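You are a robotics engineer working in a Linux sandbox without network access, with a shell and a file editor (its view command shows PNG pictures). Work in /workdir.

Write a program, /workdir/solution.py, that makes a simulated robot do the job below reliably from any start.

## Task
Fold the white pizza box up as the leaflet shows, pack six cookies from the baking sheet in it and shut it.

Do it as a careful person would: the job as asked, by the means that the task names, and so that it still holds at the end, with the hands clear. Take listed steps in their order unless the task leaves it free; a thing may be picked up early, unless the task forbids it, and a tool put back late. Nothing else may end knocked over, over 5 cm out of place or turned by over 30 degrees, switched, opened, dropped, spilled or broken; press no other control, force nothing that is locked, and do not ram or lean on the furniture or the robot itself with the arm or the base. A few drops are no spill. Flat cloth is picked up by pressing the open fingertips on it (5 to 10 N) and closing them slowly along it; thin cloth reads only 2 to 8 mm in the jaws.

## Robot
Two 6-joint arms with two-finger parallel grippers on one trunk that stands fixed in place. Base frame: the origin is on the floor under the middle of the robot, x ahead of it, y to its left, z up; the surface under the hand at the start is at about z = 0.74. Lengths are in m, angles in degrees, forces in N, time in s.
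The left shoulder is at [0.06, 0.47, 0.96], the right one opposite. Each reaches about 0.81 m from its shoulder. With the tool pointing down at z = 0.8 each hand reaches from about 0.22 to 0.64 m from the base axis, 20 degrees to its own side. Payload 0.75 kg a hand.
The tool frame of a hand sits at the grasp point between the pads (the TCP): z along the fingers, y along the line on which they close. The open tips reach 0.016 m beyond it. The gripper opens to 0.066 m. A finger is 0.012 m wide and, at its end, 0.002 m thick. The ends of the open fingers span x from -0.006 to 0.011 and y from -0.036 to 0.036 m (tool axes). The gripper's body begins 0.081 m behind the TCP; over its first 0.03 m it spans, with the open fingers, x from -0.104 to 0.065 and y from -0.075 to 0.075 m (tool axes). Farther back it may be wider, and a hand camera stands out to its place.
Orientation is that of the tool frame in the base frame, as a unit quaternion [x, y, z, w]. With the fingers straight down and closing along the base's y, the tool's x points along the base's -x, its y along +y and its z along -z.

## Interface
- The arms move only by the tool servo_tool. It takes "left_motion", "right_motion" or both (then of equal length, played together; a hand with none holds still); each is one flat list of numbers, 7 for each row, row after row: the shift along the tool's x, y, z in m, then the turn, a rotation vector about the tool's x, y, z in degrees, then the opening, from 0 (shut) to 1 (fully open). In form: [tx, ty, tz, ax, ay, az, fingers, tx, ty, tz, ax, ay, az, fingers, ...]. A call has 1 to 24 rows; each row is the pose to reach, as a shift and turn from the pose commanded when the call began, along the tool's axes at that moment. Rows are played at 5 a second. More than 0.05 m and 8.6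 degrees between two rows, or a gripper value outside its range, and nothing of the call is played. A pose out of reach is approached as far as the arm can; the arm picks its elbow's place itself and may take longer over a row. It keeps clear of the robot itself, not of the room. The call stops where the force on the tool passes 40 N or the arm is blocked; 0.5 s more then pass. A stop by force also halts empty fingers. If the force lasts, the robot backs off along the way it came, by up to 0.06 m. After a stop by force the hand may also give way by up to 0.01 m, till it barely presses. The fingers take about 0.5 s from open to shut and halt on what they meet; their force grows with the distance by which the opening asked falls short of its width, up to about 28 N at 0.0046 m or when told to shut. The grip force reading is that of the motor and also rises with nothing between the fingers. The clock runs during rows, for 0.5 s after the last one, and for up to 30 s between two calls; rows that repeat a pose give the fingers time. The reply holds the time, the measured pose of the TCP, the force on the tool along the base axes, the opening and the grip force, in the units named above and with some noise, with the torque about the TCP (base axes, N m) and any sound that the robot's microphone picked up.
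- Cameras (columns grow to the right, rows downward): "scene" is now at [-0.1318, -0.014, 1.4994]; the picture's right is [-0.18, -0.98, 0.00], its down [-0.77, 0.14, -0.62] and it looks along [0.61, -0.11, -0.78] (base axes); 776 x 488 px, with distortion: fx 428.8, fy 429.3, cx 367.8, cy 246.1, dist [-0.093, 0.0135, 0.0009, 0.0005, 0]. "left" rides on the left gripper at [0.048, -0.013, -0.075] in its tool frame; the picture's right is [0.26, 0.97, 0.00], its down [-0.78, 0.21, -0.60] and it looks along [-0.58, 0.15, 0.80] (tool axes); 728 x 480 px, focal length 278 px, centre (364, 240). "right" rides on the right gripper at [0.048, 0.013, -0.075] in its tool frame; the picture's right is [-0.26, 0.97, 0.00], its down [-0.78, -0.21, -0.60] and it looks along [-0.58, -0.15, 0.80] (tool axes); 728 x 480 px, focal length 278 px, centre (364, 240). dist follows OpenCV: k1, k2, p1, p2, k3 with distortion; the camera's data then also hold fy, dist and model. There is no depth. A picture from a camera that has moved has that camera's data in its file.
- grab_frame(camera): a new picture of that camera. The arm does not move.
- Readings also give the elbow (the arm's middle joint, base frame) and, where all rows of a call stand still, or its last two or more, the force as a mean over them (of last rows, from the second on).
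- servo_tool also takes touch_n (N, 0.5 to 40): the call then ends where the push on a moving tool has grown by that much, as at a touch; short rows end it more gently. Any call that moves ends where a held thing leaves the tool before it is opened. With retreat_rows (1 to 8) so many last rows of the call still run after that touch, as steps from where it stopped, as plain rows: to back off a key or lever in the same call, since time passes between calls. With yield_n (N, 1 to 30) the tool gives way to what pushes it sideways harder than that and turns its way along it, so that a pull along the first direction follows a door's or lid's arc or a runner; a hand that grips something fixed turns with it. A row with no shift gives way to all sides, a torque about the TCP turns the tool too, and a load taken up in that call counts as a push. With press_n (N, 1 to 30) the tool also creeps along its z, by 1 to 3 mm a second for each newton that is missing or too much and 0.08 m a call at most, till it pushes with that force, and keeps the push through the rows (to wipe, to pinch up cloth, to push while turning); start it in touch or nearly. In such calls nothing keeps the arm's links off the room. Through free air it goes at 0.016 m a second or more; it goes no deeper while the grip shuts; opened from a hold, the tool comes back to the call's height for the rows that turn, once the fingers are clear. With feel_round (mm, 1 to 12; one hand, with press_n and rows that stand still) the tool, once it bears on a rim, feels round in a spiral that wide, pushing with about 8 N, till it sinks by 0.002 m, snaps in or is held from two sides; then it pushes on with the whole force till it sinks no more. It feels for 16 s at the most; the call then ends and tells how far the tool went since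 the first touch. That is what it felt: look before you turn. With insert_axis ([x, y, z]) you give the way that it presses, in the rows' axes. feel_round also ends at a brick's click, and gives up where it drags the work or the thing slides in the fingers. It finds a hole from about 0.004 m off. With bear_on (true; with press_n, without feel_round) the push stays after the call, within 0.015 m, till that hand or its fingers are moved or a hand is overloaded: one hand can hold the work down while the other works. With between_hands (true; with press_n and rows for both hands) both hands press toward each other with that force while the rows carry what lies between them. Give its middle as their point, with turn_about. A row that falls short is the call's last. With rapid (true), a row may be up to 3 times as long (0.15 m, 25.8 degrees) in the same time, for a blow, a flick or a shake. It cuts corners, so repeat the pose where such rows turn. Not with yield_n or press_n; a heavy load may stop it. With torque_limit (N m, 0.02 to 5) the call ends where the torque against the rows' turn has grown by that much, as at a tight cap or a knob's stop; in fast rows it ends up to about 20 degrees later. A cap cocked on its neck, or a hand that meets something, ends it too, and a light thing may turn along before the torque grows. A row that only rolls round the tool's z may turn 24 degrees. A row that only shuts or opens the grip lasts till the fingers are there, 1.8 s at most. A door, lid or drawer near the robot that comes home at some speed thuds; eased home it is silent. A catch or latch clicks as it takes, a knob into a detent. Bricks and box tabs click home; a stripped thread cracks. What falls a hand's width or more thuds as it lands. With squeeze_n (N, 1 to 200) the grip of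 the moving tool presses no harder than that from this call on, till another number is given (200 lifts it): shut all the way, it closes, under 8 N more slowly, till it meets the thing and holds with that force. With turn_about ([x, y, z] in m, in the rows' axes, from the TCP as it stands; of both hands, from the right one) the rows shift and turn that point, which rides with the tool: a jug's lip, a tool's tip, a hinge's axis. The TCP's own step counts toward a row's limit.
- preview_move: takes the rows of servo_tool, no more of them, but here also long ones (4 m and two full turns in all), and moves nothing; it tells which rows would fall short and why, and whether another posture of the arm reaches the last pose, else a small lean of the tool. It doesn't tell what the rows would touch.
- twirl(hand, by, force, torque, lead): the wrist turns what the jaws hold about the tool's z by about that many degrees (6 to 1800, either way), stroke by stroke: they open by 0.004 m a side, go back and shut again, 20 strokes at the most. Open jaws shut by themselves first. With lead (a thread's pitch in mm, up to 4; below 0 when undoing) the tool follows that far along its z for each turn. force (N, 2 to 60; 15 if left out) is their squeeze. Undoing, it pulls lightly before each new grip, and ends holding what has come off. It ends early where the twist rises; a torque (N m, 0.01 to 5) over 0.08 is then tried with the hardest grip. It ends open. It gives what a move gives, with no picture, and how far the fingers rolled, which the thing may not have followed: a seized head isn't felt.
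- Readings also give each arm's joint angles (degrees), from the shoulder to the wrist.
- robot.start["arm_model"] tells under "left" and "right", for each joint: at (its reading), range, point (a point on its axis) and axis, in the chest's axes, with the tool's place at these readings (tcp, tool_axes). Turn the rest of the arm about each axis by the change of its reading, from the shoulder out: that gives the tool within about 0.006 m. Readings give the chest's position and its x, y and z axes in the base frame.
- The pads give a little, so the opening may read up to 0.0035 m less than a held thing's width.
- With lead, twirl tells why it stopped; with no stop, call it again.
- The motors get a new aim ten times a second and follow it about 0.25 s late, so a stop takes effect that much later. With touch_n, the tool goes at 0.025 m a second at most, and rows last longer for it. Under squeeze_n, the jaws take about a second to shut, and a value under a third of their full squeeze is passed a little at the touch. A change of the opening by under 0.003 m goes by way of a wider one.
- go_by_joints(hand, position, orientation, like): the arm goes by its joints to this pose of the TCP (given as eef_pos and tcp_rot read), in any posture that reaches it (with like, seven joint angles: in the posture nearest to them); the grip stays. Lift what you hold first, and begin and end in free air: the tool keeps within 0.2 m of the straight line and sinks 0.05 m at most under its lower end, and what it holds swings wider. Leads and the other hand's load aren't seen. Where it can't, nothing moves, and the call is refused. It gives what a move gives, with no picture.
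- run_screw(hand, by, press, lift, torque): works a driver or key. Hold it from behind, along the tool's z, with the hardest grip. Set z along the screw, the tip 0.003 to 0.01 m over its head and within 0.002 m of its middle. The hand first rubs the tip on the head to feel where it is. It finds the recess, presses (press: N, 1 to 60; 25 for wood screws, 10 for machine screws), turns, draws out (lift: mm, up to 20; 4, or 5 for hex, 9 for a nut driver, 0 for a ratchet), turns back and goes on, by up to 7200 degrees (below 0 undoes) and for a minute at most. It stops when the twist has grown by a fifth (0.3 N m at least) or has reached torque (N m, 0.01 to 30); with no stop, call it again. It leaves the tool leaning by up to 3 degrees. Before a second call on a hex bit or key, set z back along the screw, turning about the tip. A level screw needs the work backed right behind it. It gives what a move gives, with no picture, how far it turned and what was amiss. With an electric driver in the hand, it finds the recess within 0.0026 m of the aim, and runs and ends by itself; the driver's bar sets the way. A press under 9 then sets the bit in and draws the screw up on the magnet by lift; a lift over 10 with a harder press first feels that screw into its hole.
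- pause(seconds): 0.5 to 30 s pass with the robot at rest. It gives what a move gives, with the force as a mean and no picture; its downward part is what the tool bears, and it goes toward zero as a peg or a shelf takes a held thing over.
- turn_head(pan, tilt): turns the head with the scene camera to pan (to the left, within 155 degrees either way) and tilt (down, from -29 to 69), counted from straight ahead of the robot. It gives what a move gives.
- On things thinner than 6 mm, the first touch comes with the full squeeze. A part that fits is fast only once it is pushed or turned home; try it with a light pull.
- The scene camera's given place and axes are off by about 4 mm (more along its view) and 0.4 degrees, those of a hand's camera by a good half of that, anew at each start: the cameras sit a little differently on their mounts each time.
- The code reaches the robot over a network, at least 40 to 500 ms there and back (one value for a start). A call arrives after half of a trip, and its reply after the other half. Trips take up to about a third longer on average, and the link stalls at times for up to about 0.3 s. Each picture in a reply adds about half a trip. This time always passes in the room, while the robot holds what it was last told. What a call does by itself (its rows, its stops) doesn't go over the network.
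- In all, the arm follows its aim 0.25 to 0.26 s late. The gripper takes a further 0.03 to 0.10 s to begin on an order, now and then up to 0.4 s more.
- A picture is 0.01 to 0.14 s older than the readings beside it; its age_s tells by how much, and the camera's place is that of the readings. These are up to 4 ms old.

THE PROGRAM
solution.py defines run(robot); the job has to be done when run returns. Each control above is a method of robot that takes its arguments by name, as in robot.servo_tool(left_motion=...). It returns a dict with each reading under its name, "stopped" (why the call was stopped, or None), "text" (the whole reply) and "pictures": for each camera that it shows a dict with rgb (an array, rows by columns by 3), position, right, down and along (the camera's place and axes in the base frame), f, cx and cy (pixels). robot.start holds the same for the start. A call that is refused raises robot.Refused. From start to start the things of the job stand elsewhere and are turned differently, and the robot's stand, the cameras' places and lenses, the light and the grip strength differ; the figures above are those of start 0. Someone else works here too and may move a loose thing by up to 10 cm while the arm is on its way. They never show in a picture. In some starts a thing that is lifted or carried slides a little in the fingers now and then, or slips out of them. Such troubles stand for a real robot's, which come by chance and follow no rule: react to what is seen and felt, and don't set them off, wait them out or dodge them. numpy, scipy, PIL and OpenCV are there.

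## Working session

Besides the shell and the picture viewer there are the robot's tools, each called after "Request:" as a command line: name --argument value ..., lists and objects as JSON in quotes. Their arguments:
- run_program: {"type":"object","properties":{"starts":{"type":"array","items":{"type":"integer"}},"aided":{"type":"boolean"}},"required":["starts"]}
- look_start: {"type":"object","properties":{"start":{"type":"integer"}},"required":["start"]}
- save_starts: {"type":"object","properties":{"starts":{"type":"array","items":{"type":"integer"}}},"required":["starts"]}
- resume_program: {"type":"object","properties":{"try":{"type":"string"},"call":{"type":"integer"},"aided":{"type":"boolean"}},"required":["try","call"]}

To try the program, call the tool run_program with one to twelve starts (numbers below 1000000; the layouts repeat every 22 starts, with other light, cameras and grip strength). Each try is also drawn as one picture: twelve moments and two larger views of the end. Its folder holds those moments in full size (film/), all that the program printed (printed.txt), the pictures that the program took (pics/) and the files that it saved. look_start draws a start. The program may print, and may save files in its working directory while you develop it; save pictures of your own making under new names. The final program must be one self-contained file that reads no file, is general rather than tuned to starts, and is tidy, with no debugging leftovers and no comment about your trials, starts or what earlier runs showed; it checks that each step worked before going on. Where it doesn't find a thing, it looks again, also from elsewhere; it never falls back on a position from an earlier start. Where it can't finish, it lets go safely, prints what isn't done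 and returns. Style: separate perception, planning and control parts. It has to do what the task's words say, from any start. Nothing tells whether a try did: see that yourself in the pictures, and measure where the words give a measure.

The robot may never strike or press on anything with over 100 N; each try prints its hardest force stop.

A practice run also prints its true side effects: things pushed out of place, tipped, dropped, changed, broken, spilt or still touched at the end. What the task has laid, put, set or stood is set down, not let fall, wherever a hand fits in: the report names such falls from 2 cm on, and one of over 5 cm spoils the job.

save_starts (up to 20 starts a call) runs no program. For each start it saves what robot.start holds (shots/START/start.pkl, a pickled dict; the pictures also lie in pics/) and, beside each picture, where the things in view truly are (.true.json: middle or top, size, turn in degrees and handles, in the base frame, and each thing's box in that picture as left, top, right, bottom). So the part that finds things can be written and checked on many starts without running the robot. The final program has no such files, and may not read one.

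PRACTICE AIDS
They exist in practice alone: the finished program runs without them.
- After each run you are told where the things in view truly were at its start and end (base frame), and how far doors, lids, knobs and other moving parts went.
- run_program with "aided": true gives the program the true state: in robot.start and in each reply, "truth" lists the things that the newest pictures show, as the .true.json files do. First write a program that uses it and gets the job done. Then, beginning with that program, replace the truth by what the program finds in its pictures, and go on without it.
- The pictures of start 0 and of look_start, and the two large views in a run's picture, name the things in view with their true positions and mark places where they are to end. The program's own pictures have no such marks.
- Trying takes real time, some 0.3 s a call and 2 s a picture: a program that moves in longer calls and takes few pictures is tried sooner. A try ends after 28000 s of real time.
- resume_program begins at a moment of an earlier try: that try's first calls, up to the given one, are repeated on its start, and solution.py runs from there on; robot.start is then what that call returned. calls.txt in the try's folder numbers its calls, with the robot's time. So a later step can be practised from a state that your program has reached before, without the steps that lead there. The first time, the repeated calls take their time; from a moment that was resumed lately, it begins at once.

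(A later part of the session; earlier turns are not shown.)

```bash
cd /workdir && cat src/a_geometry.py src/b_perception.py
```

```text
"""Fold the pizza box up, pack six cookies in it and shut it.

The parts are: geometry, perception, control, planning, and the steps of the job.
Lengths are in metres and angles in degrees, unless a name or a comment says mm.
"""
import contextlib
import copy
import functools
import itertools
import math
from collections import Counter, namedtuple

import cv2
import numpy as np
from scipy.optimize import least_squares
from scipy.spatial.transform import Rotation

# ============================================================================
# Geometry
# ============================================================================

MM = 1e-3
TABLE = 0.74
HALF_CARD = 1.5 * MM
COOKIE_RADIUS, COOKIE_HEIGHT = 0.025, 0.018
UP = np.array([0.0, 0.0, 1.0])
DOWN = np.diag([-1.0, 1.0, -1.0])       # the tool's axes with the fingers straight down
PLATE_EDGE, PLATE_TOP = 0.173, 0.84     # the plate that carries the arms overhangs the table


class Setback(Exception):
    """A step did not go as planned."""


def vec(*values):
    return np.array(values, float)


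def sin(angle):
    return np.sin(np.radians(angle))


def cos(angle):
    return np.cos(np.radians(angle))


def unit(v):
    v = np.asarray(v, float)
    return v / (np.linalg.norm(v, axis=-1, keepdims=True) + 1e-12)


def dot(a, b):
    return (a * b).sum(-1)


def cross(a, b):
    return a[..., [1, 2, 0]] * b[..., [2, 0, 1]] - a[..., [2, 0, 1]] * b[..., [1, 2, 0]]


def rot_x(angle):
    c, s = math.cos(math.radians(angle)), math.sin(math.radians(angle))
    return np.array([[1, 0, 0], [0, c, -s], [0, s, c]])


def rot_y(angle):
    c, s = math.cos(math.radians(angle)), math.sin(math.radians(angle))
    return np.array([[c, 0, s], [0, 1, 0], [-s, 0, c]])


def rot_z(angle):
    c, s = math.cos(math.radians(angle)), math.sin(math.radians(angle))
    return np.array([[c, -s, 0], [s, c, 0], [0, 0, 1]])


def turn(rotation_vector):
    return cv2.Rodrigues(np.radians(np.asarray(rotation_vector, float)))[0]


def turn_of(axes):
    return Rotation.from_matrix(axes).as_rotvec(degrees=True)


def tool_axes(fingers, closing):
    """The tool's axes, given where the fingers point and the line on which they close."""
    z = unit(fingers)
    y = unit(closing - z * dot(z, np.asarray(closing)))
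    return np.c_[cross(y, z), y, z]


# The blank in mm: the origin is the middle of the bottom, and y points to the lid.
# Each panel turns about a line through `hinge` and lies toward `heading` while flat.
Panel = namedtuple("Panel", "parent hinge heading length outline")


def both_halves(half):
    return half + [(-x, y) for x, y in reversed(half)]


def cut_blank():
    panels = {
        "bottom": Panel(None, (0, 0), 0, 0, both_halves([(96.5, -101.5), (96.5, 101.5)])),
        "front": Panel("bottom", (0, -101.5), -90, 48.2, both_halves([(97.7, -149.7), (97.7, -101.5)])),
        "rim": Panel("front", (0, -149.7), -90, 6.9, both_halves([(96, -156.6), (96, -149.7)])),
        "inner": Panel("rim", (0, -156.6), -90, 47, both_halves([(90.8, -203.6), (93.3, -156.6)])),
        "back": Panel("bottom", (0, 101.5), 90, 48.5, both_halves([(97, 101.5), (97, 150)])),
        "lid": Panel("back", (0, 150), 90, 192.5, both_halves([(92, 150), (92, 342.5)])),
        "flap": Panel("lid", (0, 342.5), 90, 40.9, both_halves([(89, 342.5), (75.8, 383.4)])),
    }
    side = [(96.5, -98), (144.6, -98), (144.6, 98), (96.5, 98)]
    front_ear = [(99, -98), (99, -158.8), (132.6, -158.8), (142.6, -140), (142.6, -98)]
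    back_ear = [(142.6, 98), (142.6, 135.7), (132.6, 155), (100, 155), (100, 98)]
    wing = [(92, 156.5), (103, 161.6), (113.5, 171), (123.5, 184.5), (132, 202), (132, 323), (92, 337)]
    for hand, s, heading in (("right", 1, 0), ("left", -1, 180)):
        def mirror(outline):
            return [(s * x, y) for x, y in outline[::s]]
        panels[hand + " side"] = Panel("bottom", (s * 96.5, 0), heading, 48.1, mirror(side))
        panels[hand + " front ear"] = Panel(hand + " side", (s * 120.8, -98), -90, 60.8, mirror(front_ear))
        panels[hand + " back ear"] = Panel(hand + " side", (s * 120.8, 98), 90, 57.6, mirror(back_ear))
        panels[hand + " wing"] = Panel("lid", (s * 92, 260), heading, 40, mirror(wing))
    return panels


PANELS = cut_blank()
NAMES = list(PANELS)
CREASES = NAMES[1:]


def ancestry(name):
    return [] if name == "bottom" else [name] + ancestry(PANELS[name].parent)


class Box:
    """Where the box lies on the table and how far each crease is bent."""

    def __init__(self, x, y, yaw, angles=None):
        self.x, self.y, self.yaw = x, y, yaw
        self.angles = dict.fromkeys(NAMES, 0.0) | (angles or {})
        self.middle = vec(x, y, TABLE + HALF_CARD)
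        self.axes = rot_z(yaw)
        self.known = {"bottom": (self.middle, self.axes)}

    def placed(self, x, y, yaw):
        return Box(x, y, yaw, self.angles)

    def bent(self, angles):
        return Box(self.x, self.y, self.yaw, self.angles | angles)

    def at(self, x, y, z):
        """A point given in mm along the bottom's axes."""
        return self.middle + self.axes @ vec(x, y, z) * MM

    def hinge(self, name):
        """A point on the panel's crease, and axes with x along the unbent panel and y along the crease."""
        panel = PANELS[name]
        origin, axes = self.frame(panel.parent)
        return origin + axes @ vec(*panel.hinge, 0) * MM, axes @ rot_z(panel.heading)

    def frame(self, name):
        """The origin and axes that take a point of the flat blank to where that panel has it now."""
        if name not in self.known:
            panel = PANELS[name]
            point, axes = self.hinge(name)
            axes = axes @ rot_y(-self.angles[name]) @ rot_z(-panel.heading)
            self.known[name] = point - axes @ vec(*panel.hinge, 0) * MM, axes
        return self.known[name]

    def frames(self):
        origins, axes = zip(*map(self.frame, NAMES))
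        return np.array(origins), np.array(axes)

    def point(self, name, x, y, z=0):
        """Where a point of a panel is, given in mm on the flat blank."""
        origin, axes = self.frame(name)
        return origin + axes @ vec(x, y, z) * MM

    def corners(self, name):
        return np.array([self.point(name, x, y) for x, y in PANELS[name].outline])

    def top(self):
        return max(self.corners(name)[:, 2].max() for name in NAMES)

    def local(self, point):
        """A point in mm along the bottom's axes."""
        return (point - self.middle) @ self.axes / MM

    def holds(self, point):
        return np.abs(self.local(point)[:2]).max() < 85


# ============================================================================
# Perception
# ============================================================================

class View:
    """One picture, with the best known place of its camera and how unsure that is (m, degrees)."""

    def __init__(self, picture, position, axes, slack):
        self.position, self.axes, self.slack = position, axes, slack
        self.focal = picture["f"]
        self.centre = vec(picture["cx"], picture["cy"]) - 0.5
        self.rgb = np.ascontiguousarray(picture["rgb"])
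        if "dist" in picture:
            self.rgb = self.straightened(picture)
        shade = cv2.GaussianBlur(np.log(self.rgb[..., ::2].astype(np.float32) + 12), (0, 0), 0.6)
        self.slopes = np.dstack([cv2.Sobel(shade, -1, 1, 0), cv2.Sobel(shade, -1, 0, 1)]) / 4
        light = self.rgb.max(2)
        arms = (light < 0.3 * np.percentile(light[::4, ::4], 98)).astype(np.uint8)
        grain = np.ones((5, 5) if "dist" in picture else (11, 11))
        arms = cv2.morphologyEx(arms, cv2.MORPH_OPEN, grain)
        if position[0] < PLATE_EDGE:
            grid = np.mgrid[:arms.shape[0], :arms.shape[1]][::-1].transpose(1, 2, 0)
            arms |= self.on_plane(grid, PLATE_TOP)[..., 0] < PLATE_EDGE + 4 * MM
        self.clear = 1 - cv2.dilate(arms, np.ones((7, 7))).astype(np.float32)

    def straightened(self, picture):
        (cx, cy), f = self.centre, self.focal
        lens = np.array([[f, 0, cx], [0, picture["fy"], cy], [0, 0, 1]])
        ideal = np.array([[f, 0, cx], [0, f, cy], [0, 0, 1]])
        maps = cv2.initUndistortRectifyMap(lens, np.array(picture["dist"]), None, ideal,
                                           self.rgb.shape[1::-1], cv2.CV_32FC1)
        return cv2.remap(self.rgb, *maps, cv2.INTER_CUBIC)

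    def project(self, points):
        local = (points - self.position) @ self.axes
        depth = np.maximum(local[..., 2], 1e-3)
        return local[..., :2] / depth[..., None] * self.focal + self.centre, depth

    def ray(self, pixels):
        flat = (pixels - self.centre) / self.focal
        return unit(np.concatenate([flat, np.ones_like(flat[..., :1])], -1) @ self.axes.T)

    def on_plane(self, pixels, height):
        rays = self.ray(pixels)
        return self.position + rays * ((height - self.position[2]) / np.minimum(rays[..., 2:], -1e-3))

    def shows(self, points):
        pixels, depth = self.project(points)
        return (sample(self.clear, pixels[:, None])[:, 0] > 0.5) & (depth > 0.03)


def sample(image, pixels):
    if not pixels.size:
        return np.zeros(pixels.shape[:2] + image.shape[2:])
    return cv2.remap(image, pixels.astype(np.float32), None, cv2.INTER_LINEAR)


def trace_blank(step=7):
    """Points along the blank's edges: place, outward direction, panel, and the panel beyond a crease or -1."""
    rows = []

    def trace(outline, own, creases):
        for a, b in zip(np.array(outline, float), np.roll(outline, -1, 0)):
            length = np.linalg.norm(b - a)
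            out = vec(b[1] - a[1], a[0] - b[0]) / length
            beyond = [n for n in creases if abs(dot(out, rot_z(PANELS[n].heading)[:2, 0])) > 0.99
                      and abs(dot(out, a - PANELS[n].hinge)) < 1]
            count = round(length / (step * (1.6 if beyond else 1)))
            if beyond != [own]:
                rows.extend([*(a + (b - a) * (i + 0.5) / count) * MM, 0, *out, 0, NAMES.index(own),
                             NAMES.index(beyond[0]) if beyond else -1] for i in range(count))

    for name, panel in PANELS.items():
        trace(panel.outline, name, [n for n in CREASES if name in (n, PANELS[n].parent)])
    for x in (-71, 34.5):
        trace([(x, -96.7), (x, -92.5), (x + 36.5, -92.5), (x + 36.5, -96.7)], "bottom", [])
    rows = np.array(rows)
    return rows[:, :3], rows[:, 3:6], rows[:, 6].astype(int), rows[:, 7].astype(int)


def fence_panels():
    """Each panel as half planes (a, b, c), with a x + b y < c inside."""
    fences = np.zeros((len(NAMES), 7, 3)) + [0, 0, 1]
    for i, panel in enumerate(PANELS.values()):
        corners = np.array(panel.outline) * MM
        out = unit((np.roll(corners, -1, 0) - corners)[:, ::-1] * [1, -1])
        fences[i, :len(corners)] = np.c_[out, dot(out, corners)]
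    return fences


EDGE_POINT, EDGE_OUT, EDGE_PANEL, EDGE_BEYOND = trace_blank()
FENCES = fence_panels()
MOVES_WITH = np.array([[crease in ancestry(name) for crease in CREASES] for name in NAMES])

# `across` points from the white face over the edge; `cut` edges are darker than the face beside them.
Edges = namedtuple("Edges", "point across pixel normal depth cut weight panel")


def crossings(view, points, own, origins, axes):
    """Whether another panel hides each point, and whether one lies behind it."""
    eye = np.einsum("pij,pi->pj", axes, view.position - origins)[:, None]
    local = (points[None] - origins[:, None]) @ axes
    ray = unit(eye - local)
    reach = -local[..., 2] / np.where(np.abs(ray[..., 2]) < 1e-6, 1e-6, ray[..., 2])
    hit = local[..., :2] + reach[..., None] * ray[..., :2]
    outside = (hit @ FENCES[..., :2].transpose(0, 2, 1) - FENCES[:, None, :, 2]).max(2)
    other = (np.arange(len(NAMES))[:, None, None] != own).all(2)
    return (other & (outside < MM) & (reach > MM / 3)).any(0), (other & (outside < 0) & (reach < -MM)).any(0)


def expected_edges(view, box, skip=(), masked=True):
    """The edges that this view should show of the box, without the panels that ride on the creases in `skip`."""
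    origins, axes = box.frames()
    loose = MOVES_WITH[:, [CREASES.index(name) for name in skip]].any(1)
    pick = ~loose[EDGE_PANEL] & ((EDGE_BEYOND < 0) | ~loose[EDGE_BEYOND])
    panel, beyond = EDGE_PANEL[pick], EDGE_BEYOND[pick]
    point = np.einsum("nij,nj->ni", axes[panel], EDGE_POINT[pick]) + origins[panel]
    out = np.einsum("nij,nj->ni", axes[panel], EDGE_OUT[pick])
    onward = np.einsum("nij,nj->ni", axes[beyond], EDGE_OUT[pick])
    face = axes[panel][..., 2]
    sight = unit(view.position - point)
    across = cross(cross(face, out), sight)
    length = np.linalg.norm(across, axis=1)
    across = unit(across) * np.sign(dot(across, out))[:, None]
    crease = beyond >= 0
    cut = ~crease & (dot(out, sight) > 0.12)
    offset = np.where(crease, 1.3, np.abs(dot(face, across)) * np.where(dot(out, sight) > 0, -1, 1))
    shift = across * (offset * HALF_CARD)[:, None]
    hidden, white = crossings(view, point - shift * cut[:, None], np.c_[panel, beyond], origins, axes)
    keep = ~hidden & (length > 0.3) & (~crease | (dot(onward, across) < -0.1) & (dot(out, across) > 0.1))
    if masked:
        keep &= view.shows(point)
    weight = length * np.where(white & ~cut, 0.25, np.where(crease, 0.7, 1))
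    far = keep & cut & white
    point = np.r_[(point + shift)[keep], (point - shift)[far]]
    across = np.r_[across[keep], -across[far]]
    pixel, depth = view.project(point)
    return Edges(point, across, pixel, unit(across @ view.axes[:, :2]), depth,
                 *(np.r_[column[keep], column[far]] for column in (cut, weight, panel)))


def contrast(slopes, normal, cut):
    """The step from card to what lies beyond: darker in blue, or of another hue where no cut edge shows."""
    red = -(slopes[..., 0] * normal[..., 0] + slopes[..., 2] * normal[..., 1])
    blue = -(slopes[..., 1] * normal[..., 0] + slopes[..., 3] * normal[..., 1])
    return np.maximum(blue, np.where(cut, 0, np.abs(blue - red)))


def belief(step):
    return step ** 2 / (step ** 2 + 0.11 ** 2)


def profiles(view, edges, reach):
    """The contrast along each edge's normal, out to `reach` pixels either way."""
    offsets = np.arange(-math.ceil(reach), math.ceil(reach) + 1.0)
    pixels = edges.pixel[:, None] + offsets[:, None] * edges.normal[:, None]
    steps = contrast(sample(view.slopes, pixels), edges.normal[:, None], edges.cut[:, None])
    return offsets, steps * sample(view.clear, pixels)


def reach_in(view, edges, blur):
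    """An error of `blur` metres in pixels."""
    return np.clip(blur * view.focal / edges.depth, 1.2, 16)


def support(views, box, blur=MM, skip=()):
    """For each panel, the weight of its edges that the pictures bear out and of all that they should show."""
    found, shown = np.zeros((2, len(NAMES)))
    for view in views:
        edges = expected_edges(view, box, skip)
        reach = reach_in(view, edges, blur)
< truncated lines 361-455 >
...ate(views, places, freedom, skip):
    """The best fit of the box's steady panels, starting from each of these places."""
    fits = []
    for box in places:
        trial = [copy.copy(view) for view in views]
        box, _ = fit_box(trial[:1], box, {}, vec(8, 5, 3) * MM, skip)
        trial[0] = copy.copy(views[0])
        box, spread = fit_box(trial, box, freedom, vec(5, 3, 2) * MM, skip)
        found, shown = (part.sum() for part in support(trial, box, 1.5 * MM, skip))
        fits.append((found - 0.35 * shown, Sighting(box, trial, spread, found / (shown + 8))))
    return max(fits, key=lambda fit: fit[0])[1]


def track(views, box, guesses=(), give=3.0):
    """Find the box again in new views, of which the first is the scene camera's.

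    Each entry of `guesses` lists other angles for some creases; the best of each list is taken.
    Creases that have been bent may be `give` degrees off.
    """
    skip = sorted({name for options in guesses for name in options[0]})
    freedom = {name: give if angle > 2.5 else 0.5 for name, angle in box.angles.items()}
    seen = None
    for radius, swing in ((0.03, 6), (0.14, 39)):
        if seen is None or seen.match < 0.55:
            places = search_box(views[0], box, radius, box.yaw + np.arange(-swing, swing + 1, 3), skip, 2)
            seen = locate(views, places + [seen.box if seen else box], freedom, skip)
    box, views = seen.box, seen.views
    for options in guesses:
        skip = [name for name in skip if name not in options[0]]
        box = max((box.bent(angles) for angles in options), key=lambda guess: merit(views, guess, 2 * MM, skip))
        freedom |= dict.fromkeys(options[0], 6.0)
    box, spread = fit_box(views, box, freedom, vec(3, 2, 1, 1) * MM)
    found, shown = support(views, box, 1.5 * MM)
    return Sighting(box, views, spread, found.sum() / (shown.sum() + 8))


def angles_between(name, low, high, step=2.5):
    return [{name: angle} for angle in np.arange(low, high + step / 2, step)]


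def card_colour(view, box):
    points = np.array([box.point(name, x, y + middle) for name, middle in (("bottom", 0), ("lid", 246))
                       for x in range(-60, 61, 20) for y in range(-60, 61, 20)])
    colours = sample(view.rgb, view.project(points)[0][:, None])[:, 0][view.shows(points)]
    return np.percentile(colours, 70, axis=0) if len(colours) > 10 else None


def purple(colours):
    """Whether colours, given as shares of the card's, are those of icing."""
    red, green, blue = np.moveaxis(colours, -1, 0)
    return (blue > 1.45 * green) & (red > 1.1 * green) & (blue > 0.25)


def pale(colours):
    return (colours.min(-1) > 0.7) & (colours.min(-1) > 0.77 * colours.max(-1))


Disc = namedtuple("Disc", "top filled on_white")


def find_discs(view, white, centre, span, cell=MM):
    """Iced cookie tops in the level square round `centre`, the best seen first."""
    line = np.arange(-span, span, cell)
    grid = centre + np.stack(np.broadcast_arrays(line[:, None], line[None], 0), -1)
    colours = sample(view.rgb, view.project(grid)[0]) / white
    iced = cv2.morphologyEx(purple(colours).astype(np.float32), cv2.MORPH_CLOSE, np.ones((3, 3)))
    near = np.arange(-0.04, 0.04 + cell / 2, cell)
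    radius = np.hypot(near[:, None], near[None])

    def share(mask, inner, outer):
        ring = ((radius >= inner) & (radius < outer)).astype(np.float32)
        return cv2.filter2D(mask.astype(np.float32), -1, ring / ring.sum(), borderType=cv2.BORDER_CONSTANT)

    icing = COOKIE_RADIUS - 1.5 * MM
    filled = share(iced, 0, icing)
    worth = cv2.GaussianBlur(filled - 0.8 * share(iced, icing + MM, icing + 6 * MM), (0, 0), 1)
    on_white = share(pale(colours), icing + 6 * MM, 0.04)
    discs = []
    while worth.max() > 0.4:
        i, j = np.unravel_index(worth.argmax(), worth.shape)
        discs.append(Disc(grid[i, j], filled[i, j], on_white[i, j]))
        cv2.circle(worth, (int(j), int(i)), round(1.5 * COOKIE_RADIUS / cell), 0, -1)
    return discs


class TableMap:
    """Where the table is, and what lies or stands on it besides the box."""

    CELL = 4 * MM
    CORNER = vec(0.16, -0.8)

    def __init__(self):
        self.grid = np.dstack([np.mgrid[:170, :380].transpose(1, 2, 0) * self.CELL + self.CORNER,
                               np.full((170, 380), TABLE)])
        self.table, self.things, self.standing = np.zeros((3, 170, 380), bool)
        self.distances = {}

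    def update(self, view, box, white, arms, cookies):
        hidden = np.zeros(view.clear.shape, np.uint8)
        for name in NAMES:
            outline = np.rint(view.project(box.corners(name))[0]).astype(np.int32)
            cv2.fillConvexPoly(hidden, outline, 1)
            cv2.polylines(hidden, [outline], True, 1, 7)
        pixels, depths = view.project(arms[:, :3])
        for pixel, radius in zip(np.rint(pixels).astype(int), arms[:, 3] / depths * view.focal):
            cv2.circle(hidden, tuple(pixel.tolist()), int(radius * 1.5) + 3, 1, -1)
        pixels = view.project(self.grid)[0]
        seen = sample(view.clear * (1 - hidden), pixels) > 0.9
        colours = sample(view.rgb, pixels) / white + 1e-3
        red, green, blue = np.moveaxis(colours, -1, 0)
        wood = (green > 0.72 * red) & (blue < 0.85 * red) & (blue < 0.9 * green) & (red > 0.45)
        mat = (green > 0.97 * red) & (blue < 1.3 * green) & (green > 0.35) & (green < 0.75)
        block = np.ones((3, 3))
        things = cv2.morphologyEx((seen & (pale(colours) | purple(colours))).astype(np.uint8), cv2.MORPH_OPEN,
                                  np.ones((2, 2)))
        things = cv2.morphologyEx(things, cv2.MORPH_CLOSE, block, iterations=3) > 0
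        standing = cv2.blur((seen & pale(colours) & (green > 0.92 * red)).astype(np.float32), (9, 9)) > 0.7
        standing = cv2.dilate(cv2.morphologyEx(standing.astype(np.uint8), cv2.MORPH_OPEN, block, iterations=2),
                              block, iterations=2) > 0
        for cookie in cookies:
            standing &= np.linalg.norm(self.grid[..., :2] - cookie[:2], axis=2) > 0.08
        self.table |= seen & (wood | mat)
        self.things = np.where(seen, things, self.things)
        self.standing |= standing & things
        under = np.zeros(self.table.shape, np.uint8)
        for name in ("bottom", "lid") if box.angles["back"] < 3 else ("bottom",):
            cv2.fillConvexPoly(under, np.rint(self.cells(box.corners(name))[:, ::-1]).astype(np.int32), 1)
        self.things &= under == 0
        support = cv2.morphologyEx((self.table | self.things).astype(np.uint8), cv2.MORPH_OPEN, block)
        self.distances = {"things": self.distance_to(self.things),
                          "standing": self.distance_to(self.standing),
                          "edge": self.near_edge(support > 0, seen)}

    def cells(self, points):
        return (points[..., :2] - self.CORNER) / self.CELL

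    def distance_to(self, mask):
        """Distance to the marked cells, below zero within them."""
        outside, inside = (cv2.distanceTransform(m.astype(np.uint8), cv2.DIST_L2, 3) for m in (~mask, mask))
        return np.clip(outside - inside, -200, 200) * self.CELL

    def near_edge(self, support, seen):
        """Distance beyond a straight line along the nearest cells that are known to be table."""
        first = np.where(support.any(0), support.argmax(0), len(support))
        columns = np.flatnonzero((np.abs(self.grid[0, :, 1]) < 0.5) & (first < 70))
        if len(columns) < 20:
            return self.grid[..., 0] - 0.25
        line = least_squares(lambda k: k[0] + k[1] * self.grid[0, columns, 1] - first[columns],
                             [np.percentile(first[columns], 20), 0], loss="cauchy").x
        return (np.arange(len(support))[:, None] - line[0] - line[1] * self.grid[..., 1]) * self.CELL

    def distance(self, kind, points):
        """How far these points are from the `things`, from what is `standing`, or from the table's `edge`."""
        cells = np.clip(np.rint(self.cells(points)), 0, vec(*self.table.shape) - 1).astype(int)
        return self.distances[kind][cells[..., 0], cells[..., 1]]


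def given_pose(picture):
    axes = np.array([picture["right"], picture["down"], picture["along"]]).T
    return vec(*picture["position"]), Rotation.from_matrix(axes).as_matrix()


Sight = namedtuple("Sight", "arm angles given seen")


class Eyes:
    """Takes the pictures, and keeps what is known of the box, the cookies, the table and the arms' errors."""

    def __init__(self, link, arms):
        self.link, self.arms = link, arms
        self.table = TableMap()
        self.box = self.scene_pose = self.white = None
        self.cookies, self.strangers = [], []
        self.sights, self.taps = [], []
        self.shift = np.zeros(3)

    def picture(self, camera):
        return self.link.call("grab_frame", camera=camera)["pictures"][camera]

    def hand_view(self, arm):
        picture = self.picture(arm.hand)
        return View(picture, *arm.camera_pose(arm.angles(), given_pose(picture), arm.errors), (1.5 * MM, 0.25))

    def find_blank(self):
        """Search the table for the flat blank, and set the scene camera's place by it."""
        picture = self.picture("scene")
        view = View(picture, *given_pose(picture), (4 * MM, 0.4))
        places = search_box(view, Box(0.4, -0.1, 0), 0.3, range(0, 360, 3), count=5)
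        seen = locate([view], places, {}, ())
        if seen.match < 0.65 or support(seen.views, seen.box)[1].sum() < 120:
            return False
        view = seen.views[0]
        self.box, _ = fit_box([view], seen.box, {}, vec(1, 1) * MM)
        self.scene_pose = view.position, view.axes
        self.white = card_colour(view, self.box)
        discs = self.discs_on_table(view)
        self.cookies = [disc.top for disc in discs if disc.on_white > 0.12]
        self.strangers = [disc.top for disc in discs if disc.on_white <= 0.12]
        self.chart(view)
        return True

    def chart(self, view):
        bodies = np.concatenate([arm.outline() for arm in self.arms])
        self.table.update(view, self.box, self.white, bodies, self.cookies)

    def look(self, arm=None, guesses=(), give=3.0):
        """Update the box from the scene camera and, if an arm is given, from that hand's too."""
        views = [View(self.picture("scene"), *self.scene_pose, (1.5 * MM, 0.1))]
        if arm:
            views.append(self.hand_view(arm))
        seen = track(views, self.box, guesses, give)
        if seen.match < 0.5:
            raise Setback("the box does not look as expected")
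        for name in (next(iter(options[0])) for options in guesses):
            if seen.spread[name] > 4:
                raise Setback(f"the {name} cannot be seen")
        self.box = seen.box
        self.chart(seen.views[0])
        return seen

    def discs_on_table(self, view):
        centre = vec(0.45, self.box.y + 0.2, TABLE + 4 * MM + COOKIE_HEIGHT)
        return [disc for disc in find_discs(view, self.white, centre, 0.42, 2 * MM) if disc.filled > 0.55]

    def count_cookies(self, view):
        """The cookies' tops: discs on the sheet's paper, in the box, or dropped where no other disc lay."""
        def dropped(disc):
            return (disc.filled > 0.8 and self.box.y - 0.15 < disc.top[1] < 0.4 and disc.top[0] < 0.62
                    and all(math.dist(disc.top, other) > 0.07 for other in self.strangers))

        self.cookies = [disc.top for disc in self.discs_on_table(view)
                        if disc.on_white > 0.12 or self.box.holds(disc.top) or dropped(disc)]

    def cookies_near(self, view, top, span):
        """Cookie tops that a hand camera shows round this place, the nearest first."""
        white = self.white * np.percentile(view.rgb[::4, ::4, 1], 95) / self.white[1]
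        discs = find_discs(view, white, top, span)
        return sorted((disc.top for disc in discs), key=lambda seen: math.dist(seen, top))

    def sight(self, arm):
        """Learn the arm's errors from where its camera sees the flat blank."""
        picture, angles = self.picture(arm.hand), arm.angles()
        given = given_pose(picture)
        view = View(picture, *given, (0.02, 3))
        doubt = 0.3 ** sum(sight.arm is arm for sight in self.sights)
        spread = np.r_[1.5, 1.2, 1.5, 2, 2, 3.5, np.zeros(6)] * doubt
        trials = []
        for change in np.random.default_rng(0).normal(size=(int(20 + 250 * doubt), 12)) * spread:
            trial = copy.copy(view)
            trial.position, trial.axes = arm.camera_pose(angles, given, arm.errors + change)
            trials.append(trial)
        trials = sorted(trials, key=lambda trial: -merit([trial], self.box, 4 * MM))[:4]
        for trial in trials:
            fit_box([trial], self.box, {}, vec(9, 6, 4, 3, 2, 1, 1) * MM, play=(1e-5, 1e-5, 1e-3))
        view = max(trials, key=lambda trial: merit([trial], self.box))
        found, shown = (part.sum() for part in support([view], self.box))
        if found < max(35, 0.65 * shown):
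            return False
        self.sights.append(Sight(arm, angles, given, (view.position, view.axes)))
        self.calibrate()
        return True

    def tap(self, arm, height):
        """Learn from the fingertips bearing on something of known height."""
        self.taps.append((arm, arm.angles(), height))
        self.calibrate()

    def calibrate(self):
        """Fit both arms' errors, and the scene camera's error across the table, to all sights and taps."""
        middle = self.box.middle

        def corrected(pose, shift):
            spin = rot_z(shift[2])
            return middle + spin @ (pose[0] - middle) + vec(*shift[:2], 0) * MM, spin @ pose[1]

        def misfit(values):
            errors = dict(zip(self.arms, values[:24].reshape(2, 12)))
            out = [values[:24] / np.tile(np.repeat([4, 4, 1.5, 0.2], 3), 2), (self.shift + values[24:]) / [7, 7, 0.6]]
            for arm, angles, given, seen in self.sights:
                position, axes = arm.camera_pose(angles, given, errors[arm])
                seen_position, seen_axes = corrected(seen, values[24:])
                tip = (arm.joints.forward(angles).tip - given[0]) @ given[1]
                out += [(seen_position - position + (seen_axes - axes) @ tip) / MM, 3 * turn_of(seen_axes @ axes.T)]
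            out += [[3 * (arm.joints.forward(angles + errors[arm][:6]).tip[2] - height) / MM]
                    for arm, angles, height in self.taps]
            return np.concatenate(out)

        values = least_squares(misfit, np.r_[self.arms[0].errors, self.arms[1].errors, 0, 0, 0]).x
        self.arms[0].errors, self.arms[1].errors, shift = np.split(values, [12, 24])
        self.shift += shift
        self.sights = [sight._replace(seen=corrected(sight.seen, shift)) for sight in self.sights]
        self.scene_pose = corrected(self.scene_pose, shift)
        self.box = self.box.placed(self.box.x + shift[0] * MM, self.box.y + shift[1] * MM, self.box.yaw + shift[2])
```

```bash
cd /workdir && sed -n 170,272p src/b_perception.py; cat src/c_control.py
```

```text
    for view in views:
        edges = expected_edges(view, box, skip)
        reach = reach_in(view, edges, blur)
        offsets, steps = profiles(view, edges, 1.5 * reach.max(initial=1))
        best = (belief(steps) * np.exp(-0.5 * (offsets / reach[:, None]) ** 2)).max(1)
        found += np.bincount(edges.panel, best * edges.weight, len(NAMES))
        shown += np.bincount(edges.panel, edges.weight, len(NAMES))
    return found, shown


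def merit(views, box, blur=MM, skip=()):
    found, shown = support(views, box, blur, skip)
    return found.sum() - 0.35 * shown.sum()


def edge_equations(view, box, blur, skip):
    """Offsets of the seen edges (m), their weights, and their slopes by box pose, creases and camera pose."""
    edges = expected_edges(view, box, skip)
    reach = reach_in(view, edges, blur)
    offsets, steps = profiles(view, edges, 2 * reach.max(initial=1) + 1)
    peak = (steps[:, 1:-1] >= steps[:, :-2]) & (steps[:, 1:-1] >= steps[:, 2:])
    worth = peak * belief(steps[:, 1:-1] * 0.5) * np.exp(-0.5 * (offsets[1:-1] / reach[:, None]) ** 2)
    rows, best = np.arange(len(steps)), worth.argmax(1) + 1
    before, top, after = (steps[rows, best + i] for i in (-1, 0, 1))
    shift = offsets[best] + np.clip(0.5 * (before - after) / np.minimum(before - 2 * top + after, -1e-6), -0.5, 0.5)
    seen = view.ray(edges.pixel + shift[:, None] * edges.normal)
    lever = edges.point - view.position
    gap = dot(seen, edges.across) * np.linalg.norm(lever, axis=1)
    noise = np.hypot(0.6 * edges.depth / view.focal, max(0.6 * MM, blur / 3))
    weight = edges.weight * belief(top) * (worth.max(1) > 0.02) / (noise ** 2 + gap ** 2) / 3
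    degree = math.radians(1)
    by_pose = np.c_[edges.across[:, :2], cross(edges.point - box.middle, edges.across)[:, 2] * degree]
    by_crease = np.stack([cross(edges.across, edges.point - point) @ axes[:, 1] * degree
                          for point, axes in map(box.hinge, CREASES)], 1) * MOVES_WITH[edges.panel]
    by_camera = -np.c_[edges.across, cross(lever, edges.across) * degree]
    return gap, weight, np.c_[by_pose, by_crease], by_camera


def fit_box(views, box, freedom, blurs, skip=(), play=(0.02, 0.02, 4)):
    """Pull the box and the cameras onto the seen edges; `freedom` is how far each crease may be off.

    Returns the box and the spread that is left in x, y, yaw and each crease.
    """
    own = 3 + len(CREASES)
    spreads = np.r_[play, [freedom.get(name, 0.01) for name in CREASES],
                    np.concatenate([np.repeat(view.slack, 3) for view in views])]
    change = np.zeros(len(spreads))
    for blur in blurs:
        normal, pull = np.diag(spreads ** -2.0), -change / spreads ** 2
        for i, view in enumerate(views):
            gap, weight, by_box, by_camera = edge_equations(view, box, blur, skip)
            slopes = np.zeros((len(gap), len(spreads)))
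            slopes[:, :own], slopes[:, own + 6 * i:own + 6 * i + 6] = by_box, by_camera
            normal += slopes.T @ (slopes * weight[:, None])
            pull += slopes.T @ (weight * gap)
        step = np.linalg.solve(normal, pull)
        change += step
        box = Box(box.x + step[0], box.y + step[1], box.yaw + step[2],
                  {name: max(box.angles[name] + d, -8) for name, d in zip(CREASES, step[3:own])})
        for view, d in zip(views, step[own:].reshape(-1, 6)):
            view.position, view.axes = view.position + d[:3], turn(d[3:]) @ view.axes
    spread = np.sqrt(np.diag(np.linalg.inv(normal)))
    return box, dict(zip(["x", "y", "yaw"] + CREASES, spread))


def search_box(view, box, radius, yaws, skip=(), count=3):
    """The likeliest places for a box of this shape within `radius` of where it was."""
    maps = np.array([cv2.dilate(belief(contrast(view.slopes, vec(cos(h), sin(h)).astype(np.float32), False)),
                                np.ones((4, 4))) for h in range(0, 360, 30)])
    maps = (maps - 0.4) * view.clear
    maps[:, [0, -1]] = maps[:, :, [0, -1]] = 0
    height, width = view.clear.shape
    line = np.arange(-radius, radius + MM, 6 * MM)
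    shifts = np.array([(x, y, 0) for x in line for y in line if math.hypot(x, y) <= radius + MM])
    moved = (shifts @ view.axes).astype(np.float32).T[..., None]
    results = []
    for yaw in yaws:
        edges = expected_edges(view, box.placed(box.x, box.y, yaw), skip, masked=False)
        pick = np.flatnonzero(edges.weight > 0.4)[::3]
        x, y, z = moved + ((edges.point[pick] - view.position) @ view.axes).astype(np.float32).T[:, None]
        column = np.clip(x / z * view.focal + float(view.centre[0] + 1), 0, width - 1).astype(np.int32)
        row = np.clip(y / z * view.focal + float(view.centre[1] + 1), 0, height - 1).astype(np.int32)
        heading = np.rint(np.degrees(np.arctan2(*edges.normal[pick].T[::-1])) / 30).astype(np.int32) % 12
        votes = maps.take((heading * height + row) * width + column) @ edges.weight[pick]
        results += [(votes[i], box.x + shifts[i, 0], box.y + shifts[i, 1], yaw) for i in np.argsort(-votes)[:8]]
    places = []
    for _, x, y, yaw in sorted(results, reverse=True):
        if all(math.hypot(x - p.x, y - p.y) + abs(yaw - p.yaw) * 3 * MM > 0.02 for p in places):
            places.append(box.placed(x, y, yaw))
            if len(places) == count:
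                break
    return places


Sighting = namedtuple("Sighting", "box views spread match")


def locate(views, places, freedom, skip):
    """The best fit of the box's steady panels, starting from each of these places."""
    fits = []
    for box in places:
        trial = [copy.copy(view) for view in views]
        box, _ = fit_box(trial[:1], box, {}, vec(8, 5, 3) * MM, skip)

# ============================================================================
# Control
# ============================================================================

OPEN = 0.066
TIP = vec(0.003, 0, 0.016)      # the middle of the fingertips, from the TCP

# A pose of the fingertips. `press` is a downward force (N), borne `lever` from their middle along the jaws.
Pose = namedtuple("Pose", "tip axes opening press lever", defaults=(None, None, None))
Chain = namedtuple("Chain", "tip axes jacobian points")
Row = namedtuple("Row", "tip axes opening angles drift press lever")


def shifted(pose, shift=0.0, **changes):
    return pose._replace(tip=pose.tip + shift, **changes)


def backed(pose, distance, **changes):
    return shifted(pose, -pose.axes[:, 2] * distance, **changes)


class Stopped(Setback):
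    """The robot ended a move early."""


class Link:
    """The robot's controls and its newest readings."""

    def __init__(self, robot):
        self.robot = robot
        self.readings = dict(robot.start)

    def call(self, control, **arguments):
        try:
            reply = getattr(self.robot, control)(**arguments)
        except self.robot.Refused as refusal:
            raise Setback(f"{control} was refused: {refusal}") from None
        self.readings.update(reply)
        return reply

    def wait(self, seconds):
        self.call("pause", seconds=seconds)


class Joints:
    """Kinematics of one six-joint arm with a spherical wrist."""

    USED = [0, 1, 3, 4, 5, 6]
    UPPER_ARM, FOREARM, HAND = vec(0.0595, 0, 0.3), 0.3, vec(0, 0, 0.1997) + TIP

    def __init__(self, start, hand):
        model = start["arm_model"][hand]
        self.limits = np.array(model["range"])[self.USED]
        self.shoulder = vec(*model["point"][1]) + start["chest position"]
        self.signs = vec(-1, 1, 1, -1, 1, -1) if hand == "left" else np.ones(6)

    def forward(self, angles):
        q = angles * self.signs
        waist = rot_z(q[0])
        elbow = self.shoulder + waist @ rot_y(q[1]) @ self.UPPER_ARM
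        forearm = waist @ rot_y(q[1] + q[2])
        wrist = elbow + forearm[:, 2] * self.FOREARM
        rolled = forearm @ rot_z(q[3])
        axes = rolled @ rot_y(q[4]) @ rot_z(q[5])
        tip = wrist + axes @ self.HAND
        points = np.array([self.shoulder, self.shoulder, elbow, wrist - forearm[:, 2] * 0.1, wrist,
                           wrist + axes[:, 2] * 0.1047])
        lines = np.array([UP, waist[:, 1], waist[:, 1], forearm[:, 2], rolled[:, 1], axes[:, 2]])
        lines *= self.signs[:, None]
        return Chain(tip, axes, np.c_[cross(lines, tip - points), lines].T, points)

    def inverse(self, tip, axes, near=None):
        """The joint angles for a pose, and by how much they miss it."""
        x, y, z = tip - axes @ self.HAND - self.shoulder
        upper, fore = math.hypot(*self.UPPER_ARM), self.FOREARM
        kink = math.atan2(self.UPPER_ARM[0], self.UPPER_ARM[2])
        wanted = math.hypot(x, y, z)
        span = min(max(wanted, 0.06), upper + fore - 1e-4)
        waist = math.degrees(math.atan2(y, x))
        shoulder = math.degrees(math.atan2(math.hypot(x, y), z) - kink
                                - math.acos((upper ** 2 + span ** 2 - fore ** 2) / (2 * upper * span)))
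        elbow = math.degrees(kink + math.pi - math.acos((upper ** 2 + fore ** 2 - span ** 2) / (2 * upper * fore)))
        rest = (rot_z(waist) @ rot_y(shoulder + elbow)).T @ axes
        wrist = [math.atan2(rest[1, 2], rest[0, 2]), math.acos(min(1, rest[2, 2])), math.atan2(rest[2, 1], -rest[2, 0])]
        angles = vec(waist, shoulder, elbow, *map(math.degrees, wrist)) * self.signs
        if near is not None:
            angles[3::2] += 360 * np.round((near[3::2] - angles[3::2]) / 360)
        allowed = np.minimum(np.maximum(angles, self.limits[:, 0]), self.limits[:, 1])
        return allowed, abs(wanted - span) + math.radians(np.abs(allowed - angles).max())


# Balls (x, y, z, radius) that cover the shut hand, from the fingertips. The first eight are the fingers'.
HAND_BALLS = MM * np.array(
    [(0, s * y, -z, r) for s in (1, -1) for y, z, r in ((1, 6, 5), (4, 20, 9), (9, 40, 15), (11, 65, 21))]
    + [(0, y, -112, 24) for y in (-55, -20, 20, 55)]
    + [(45, 0, -98, 24), (40, 0, -125, 25), (-45, 0, -128, 31), (-76, 0, -128, 31), (0, 0, -165, 40), (0, 0, -216, 45)])


class Arm:
    """Drives one arm so that its true fingertips follow a path, allowing for its errors, sag and give."""

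    GIVE = vec(0.9, 0.2, 0.2, 0.8, 0.37, 3.0)           # degrees a joint gives per N m
    SAG = vec(0, 1.04, 0.7, 3.2, 2.56, 0)               # degrees per kg m of the arm's own weight
    LAG = vec(0.1, 0.11, 0.23, 0.14, 0.22, 0.16)        # degrees a joint trails by friction
    LAG_BY_LOAD = vec(0, 0.62, 0.18, 0, 0, 0)

    def __init__(self, link, hand):
        self.link, self.hand = link, hand
        self.joints = Joints(link.readings, hand)
        self.errors = np.zeros(12)      # joint offsets (degrees), then the camera's shift (mm) and turn (degrees)
        self.drift = np.zeros(6)        # the way each joint last went, from -1 to 1
        self.opening, self.press, self.lever = min(OPEN, self.width()), 0.0, 0.0
        self.parked = False
        self.settle()

    def reading(self, name):
        return self.link.readings[f"{self.hand}_{name}"]

    def width(self):
        return self.reading("gripper_width")

    def read_pose(self):
        axes = Rotation.from_quat(self.reading("tcp_rot")).as_matrix()
        return self.reading("eef_pos") + axes @ TIP, axes

    def angles(self):
        return self.joints.inverse(*self.read_pose(), np.array(self.reading("joint angles"))[Joints.USED])[0]

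    def true_pose(self):
        return Pose(*self.joints.forward(self.angles() + self.errors[:6])[:2])

    def aim(self):
        return Pose(*self.joints.forward(self.aimed + self.errors[:6])[:2])

    def camera_pose(self, angles, given, errors):
        read, true = self.joints.forward(angles), self.joints.forward(angles + errors[:6])
        twist = true.axes @ read.axes.T
        return (true.tip + twist @ (given[0] - read.tip + read.axes @ errors[6:9] * MM),
                twist @ given[1] @ turn(errors[9:]))

    def balls(self, angles, opening):
        chain = self.joints.forward(angles)
        hand = HAND_BALLS.copy()
        hand[:8, 1] += np.sign(hand[:8, 1]) * opening / 2
        hand[:, :3] = chain.tip + hand[:, :3] @ chain.axes.T
        return np.r_[hand, np.c_[np.linspace(chain.points[3], chain.points[2], 6), np.full(6, 0.042)]]

    def body(self, angles=None, opening=None):
        """Hand and forearm as balls, both where they truly are and where the robot believes them to be."""
        angles = self.aimed + self.errors[:6] if angles is None else angles
        opening = self.opening if opening is None else opening
        return np.array([self.balls(angles, opening), self.balls(angles - self.errors[:6], opening)])

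    def outline(self):
        points = self.joints.forward(self.aimed).points
        return np.r_[self.body()[0], np.c_[np.linspace(points[1], points[2], 7), np.full(7, 0.05)]]

    def settle(self):
        """Take where the arm has come to rest as the start of the next move."""
        self.aimed = self.angles()
        self.commanded = self.command_for(self.aimed, self.drift, 0, 0)

    def command_for(self, angles, drift, press, lever):
        chain = self.joints.forward(angles)
        lines, load = chain.jacobian[3:].T, np.zeros(6)
        for centre, count, mass in ((chain.points[2], 2, 0.6), (chain.points[4], 4, 1.0),
                                    (chain.tip - chain.axes[:, 2] * 0.116, 6, 1.06)):
            load[:count] -= mass * cross(lines[:count], centre - chain.points[:count])[:, 2]
        trail = self.SAG * load - drift * (self.LAG + self.LAG_BY_LOAD * np.abs(load))
        torques = chain.jacobian.T @ np.r_[press * UP, cross(chain.axes[:, 1] * lever, press * UP)]
        return self.joints.forward(angles - trail - self.GIVE * torques)[:2]

    def rows_for(self, poses, step, swing):
        here, grip = self.aim(), vec(self.opening, self.press, self.lever)
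        angles, drift, offsets, rows = self.aimed, self.drift, self.errors[:6], []
        for pose in poses:
            goal = vec(*(old if new is None else new for old, new in zip(grip, pose[2:])))
            twist = turn_of(here.axes.T @ pose.axes)
            count = int(max(math.dist(here.tip, pose.tip) / step, np.linalg.norm(twist) / swing)) + 1
            for share in np.arange(1, count + 1) / count:
                true, miss = self.joints.inverse(here.tip + (pose.tip - here.tip) * share,
                                                 here.axes @ turn(twist * share), angles + offsets)
                if miss > 2 * MM:
                    raise Setback(f"the {self.hand} arm cannot reach")
                opening, press, lever = goal if share == 1 else grip + (goal - grip) * share
                drift, angles = np.clip(drift + (true - offsets - angles) / 0.15, -1, 1), true - offsets
                if press > 3:
                    drift[1] = 1
                rows.append(Row(*self.command_for(angles, drift, press, lever), opening, angles, drift, press, lever))
            here, grip = pose, goal
        return self.playable(rows)

    def playable(self, rows):
        """Split rows that are too long, and merge steps of the jaws too small to be made directly."""
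        (tip, axes), out = self.commanded, []
        for row in rows:
            twist = turn_of(axes.T @ row.axes)
            count = int(max(math.dist(tip, row.tip) / 0.045, np.linalg.norm(twist) / 8.3)) + 1
            out += [row._replace(tip=tip + (row.tip - tip) * share, axes=axes @ turn(twist * share))
                    for share in np.arange(1, count + 1) / count]
            tip, axes = row[:2]
        opening, least = self.opening, 3.2 * MM
        for i, row in enumerate(out):
            last = out[-1].opening
            wanted = last if all(abs(later.opening - last) < least for later in out[i:]) else row.opening
            opening = wanted if abs(wanted - opening) >= least else opening
            out[i] = row._replace(opening=opening)
        return out

    def move(self, poses, step=0.03, swing=7, hold=1, **options):
        """Go through these poses in rows of at most `step` and `swing`, then stand for `hold` rows."""
        rows = self.rows_for(poses, step, swing)
        rows += rows[-1:] * hold
        self.parked = False
        for first in range(0, len(rows), 24):
            part = rows[first:first + 24]
            tip, axes = self.commanded
            motion = [float(value) for row in part
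                      for value in (*(row.tip - row.axes @ TIP - tip + axes @ TIP) @ axes, *turn_of(axes.T @ row.axes),
                                    np.clip(row.opening / OPEN, 0, 1))]
            reply = self.link.call("servo_tool", **{self.hand + "_motion": motion}, **options)
            self.commanded = part[-1][:2]
            self.opening, self.aimed, self.drift, self.press, self.lever = part[-1][2:]
            if reply["stopped"] or "short" in reply["text"]:
                self.commanded, self.aimed, self.press = self.read_pose(), self.angles(), 0.0
                raise Stopped(reply["stopped"] or f"the {self.hand} arm fell short")
        if self.press == 0:
            self.settle()

    def reach(self, pose, **options):
        """Move to a pose in free air, and once more if the hand came to rest beside it."""
        self.move([pose], **options)
        if math.dist(self.true_pose().tip, pose.tip) > 1.2 * MM:
            self.move([pose], **options)

    def overhead(self, tip, axes, height, near):
        """A point at this height over the tip, drawn in toward the shoulder if it is out of reach."""
        outward = unit(vec(*(tip - self.joints.shoulder)[:2], 0))
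        for back in np.arange(0, 0.12, 0.01):
            point = vec(*tip[:2], max(tip[2], height)) - outward * back
            angles, miss = self.joints.inverse(point, axes, near)
            if miss < 1e-4 and angles[2] > min(22, near[2] - 1):
                break
        return point, angles

    def travel(self, pose, height, hold=1):
        """Rise to `height`, swing over by the joints, and come down to the pose."""
        here = self.aim()
        start, first = self.overhead(here.tip, here.axes, height, self.aimed + self.errors[:6])
        end, last = self.overhead(pose.tip, pose.axes, height, self.joints.inverse(pose.tip, pose.axes)[0])
        way = [Pose(start, here.axes)] if start[2] > here.tip[2] + 2 * MM else []
        count = int(np.abs(last - first).max() / 25) + 1
        for share in np.arange(1, count + 1) / count:
            angles = first + (last - first) * share
            tip, axes = self.joints.forward(angles)[:2]
            level = start[2] + (end[2] - start[2]) * share
            way.append(Pose(self.overhead(tip, axes, level, angles)[0], axes, pose.opening))
        self.move(way + [pose], step=0.04, swing=8, hold=hold)

    def shut(self, squeeze=200, opening=0.0):
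        """Close the jaws, wait until they stand still, and give their width."""
        self.move([self.aim()._replace(opening=opening)], hold=3, squeeze_n=squeeze)
        for _ in range(5):
            before = self.width()
            if before < 4 * MM:
                break
            self.link.wait(0.5)
            if before - self.width() < 0.6 * MM:
                break
        return self.width()

    def let_go(self, opening, distance):
        here = self.aim()._replace(opening=opening)
        self.move([here, here, backed(here, distance)], hold=0)

    def withdraw(self):
        """From wherever the hand is: stop pressing, open, and back away by the first way that works."""
        here = self.aim()._replace(press=0)
        opening = min(OPEN, self.width() + 0.02)
        for ways in ([shifted(here, UP * 4 * MM)], [shifted(here, UP * 4 * MM, opening=opening)],
                     [backed(here, 0.05), shifted(here, UP * 0.05), backed(here, 0.025)]):
            for way in ways:
                try:
                    self.move([way], hold=2)
                    break
                except Setback:
                    continue
```

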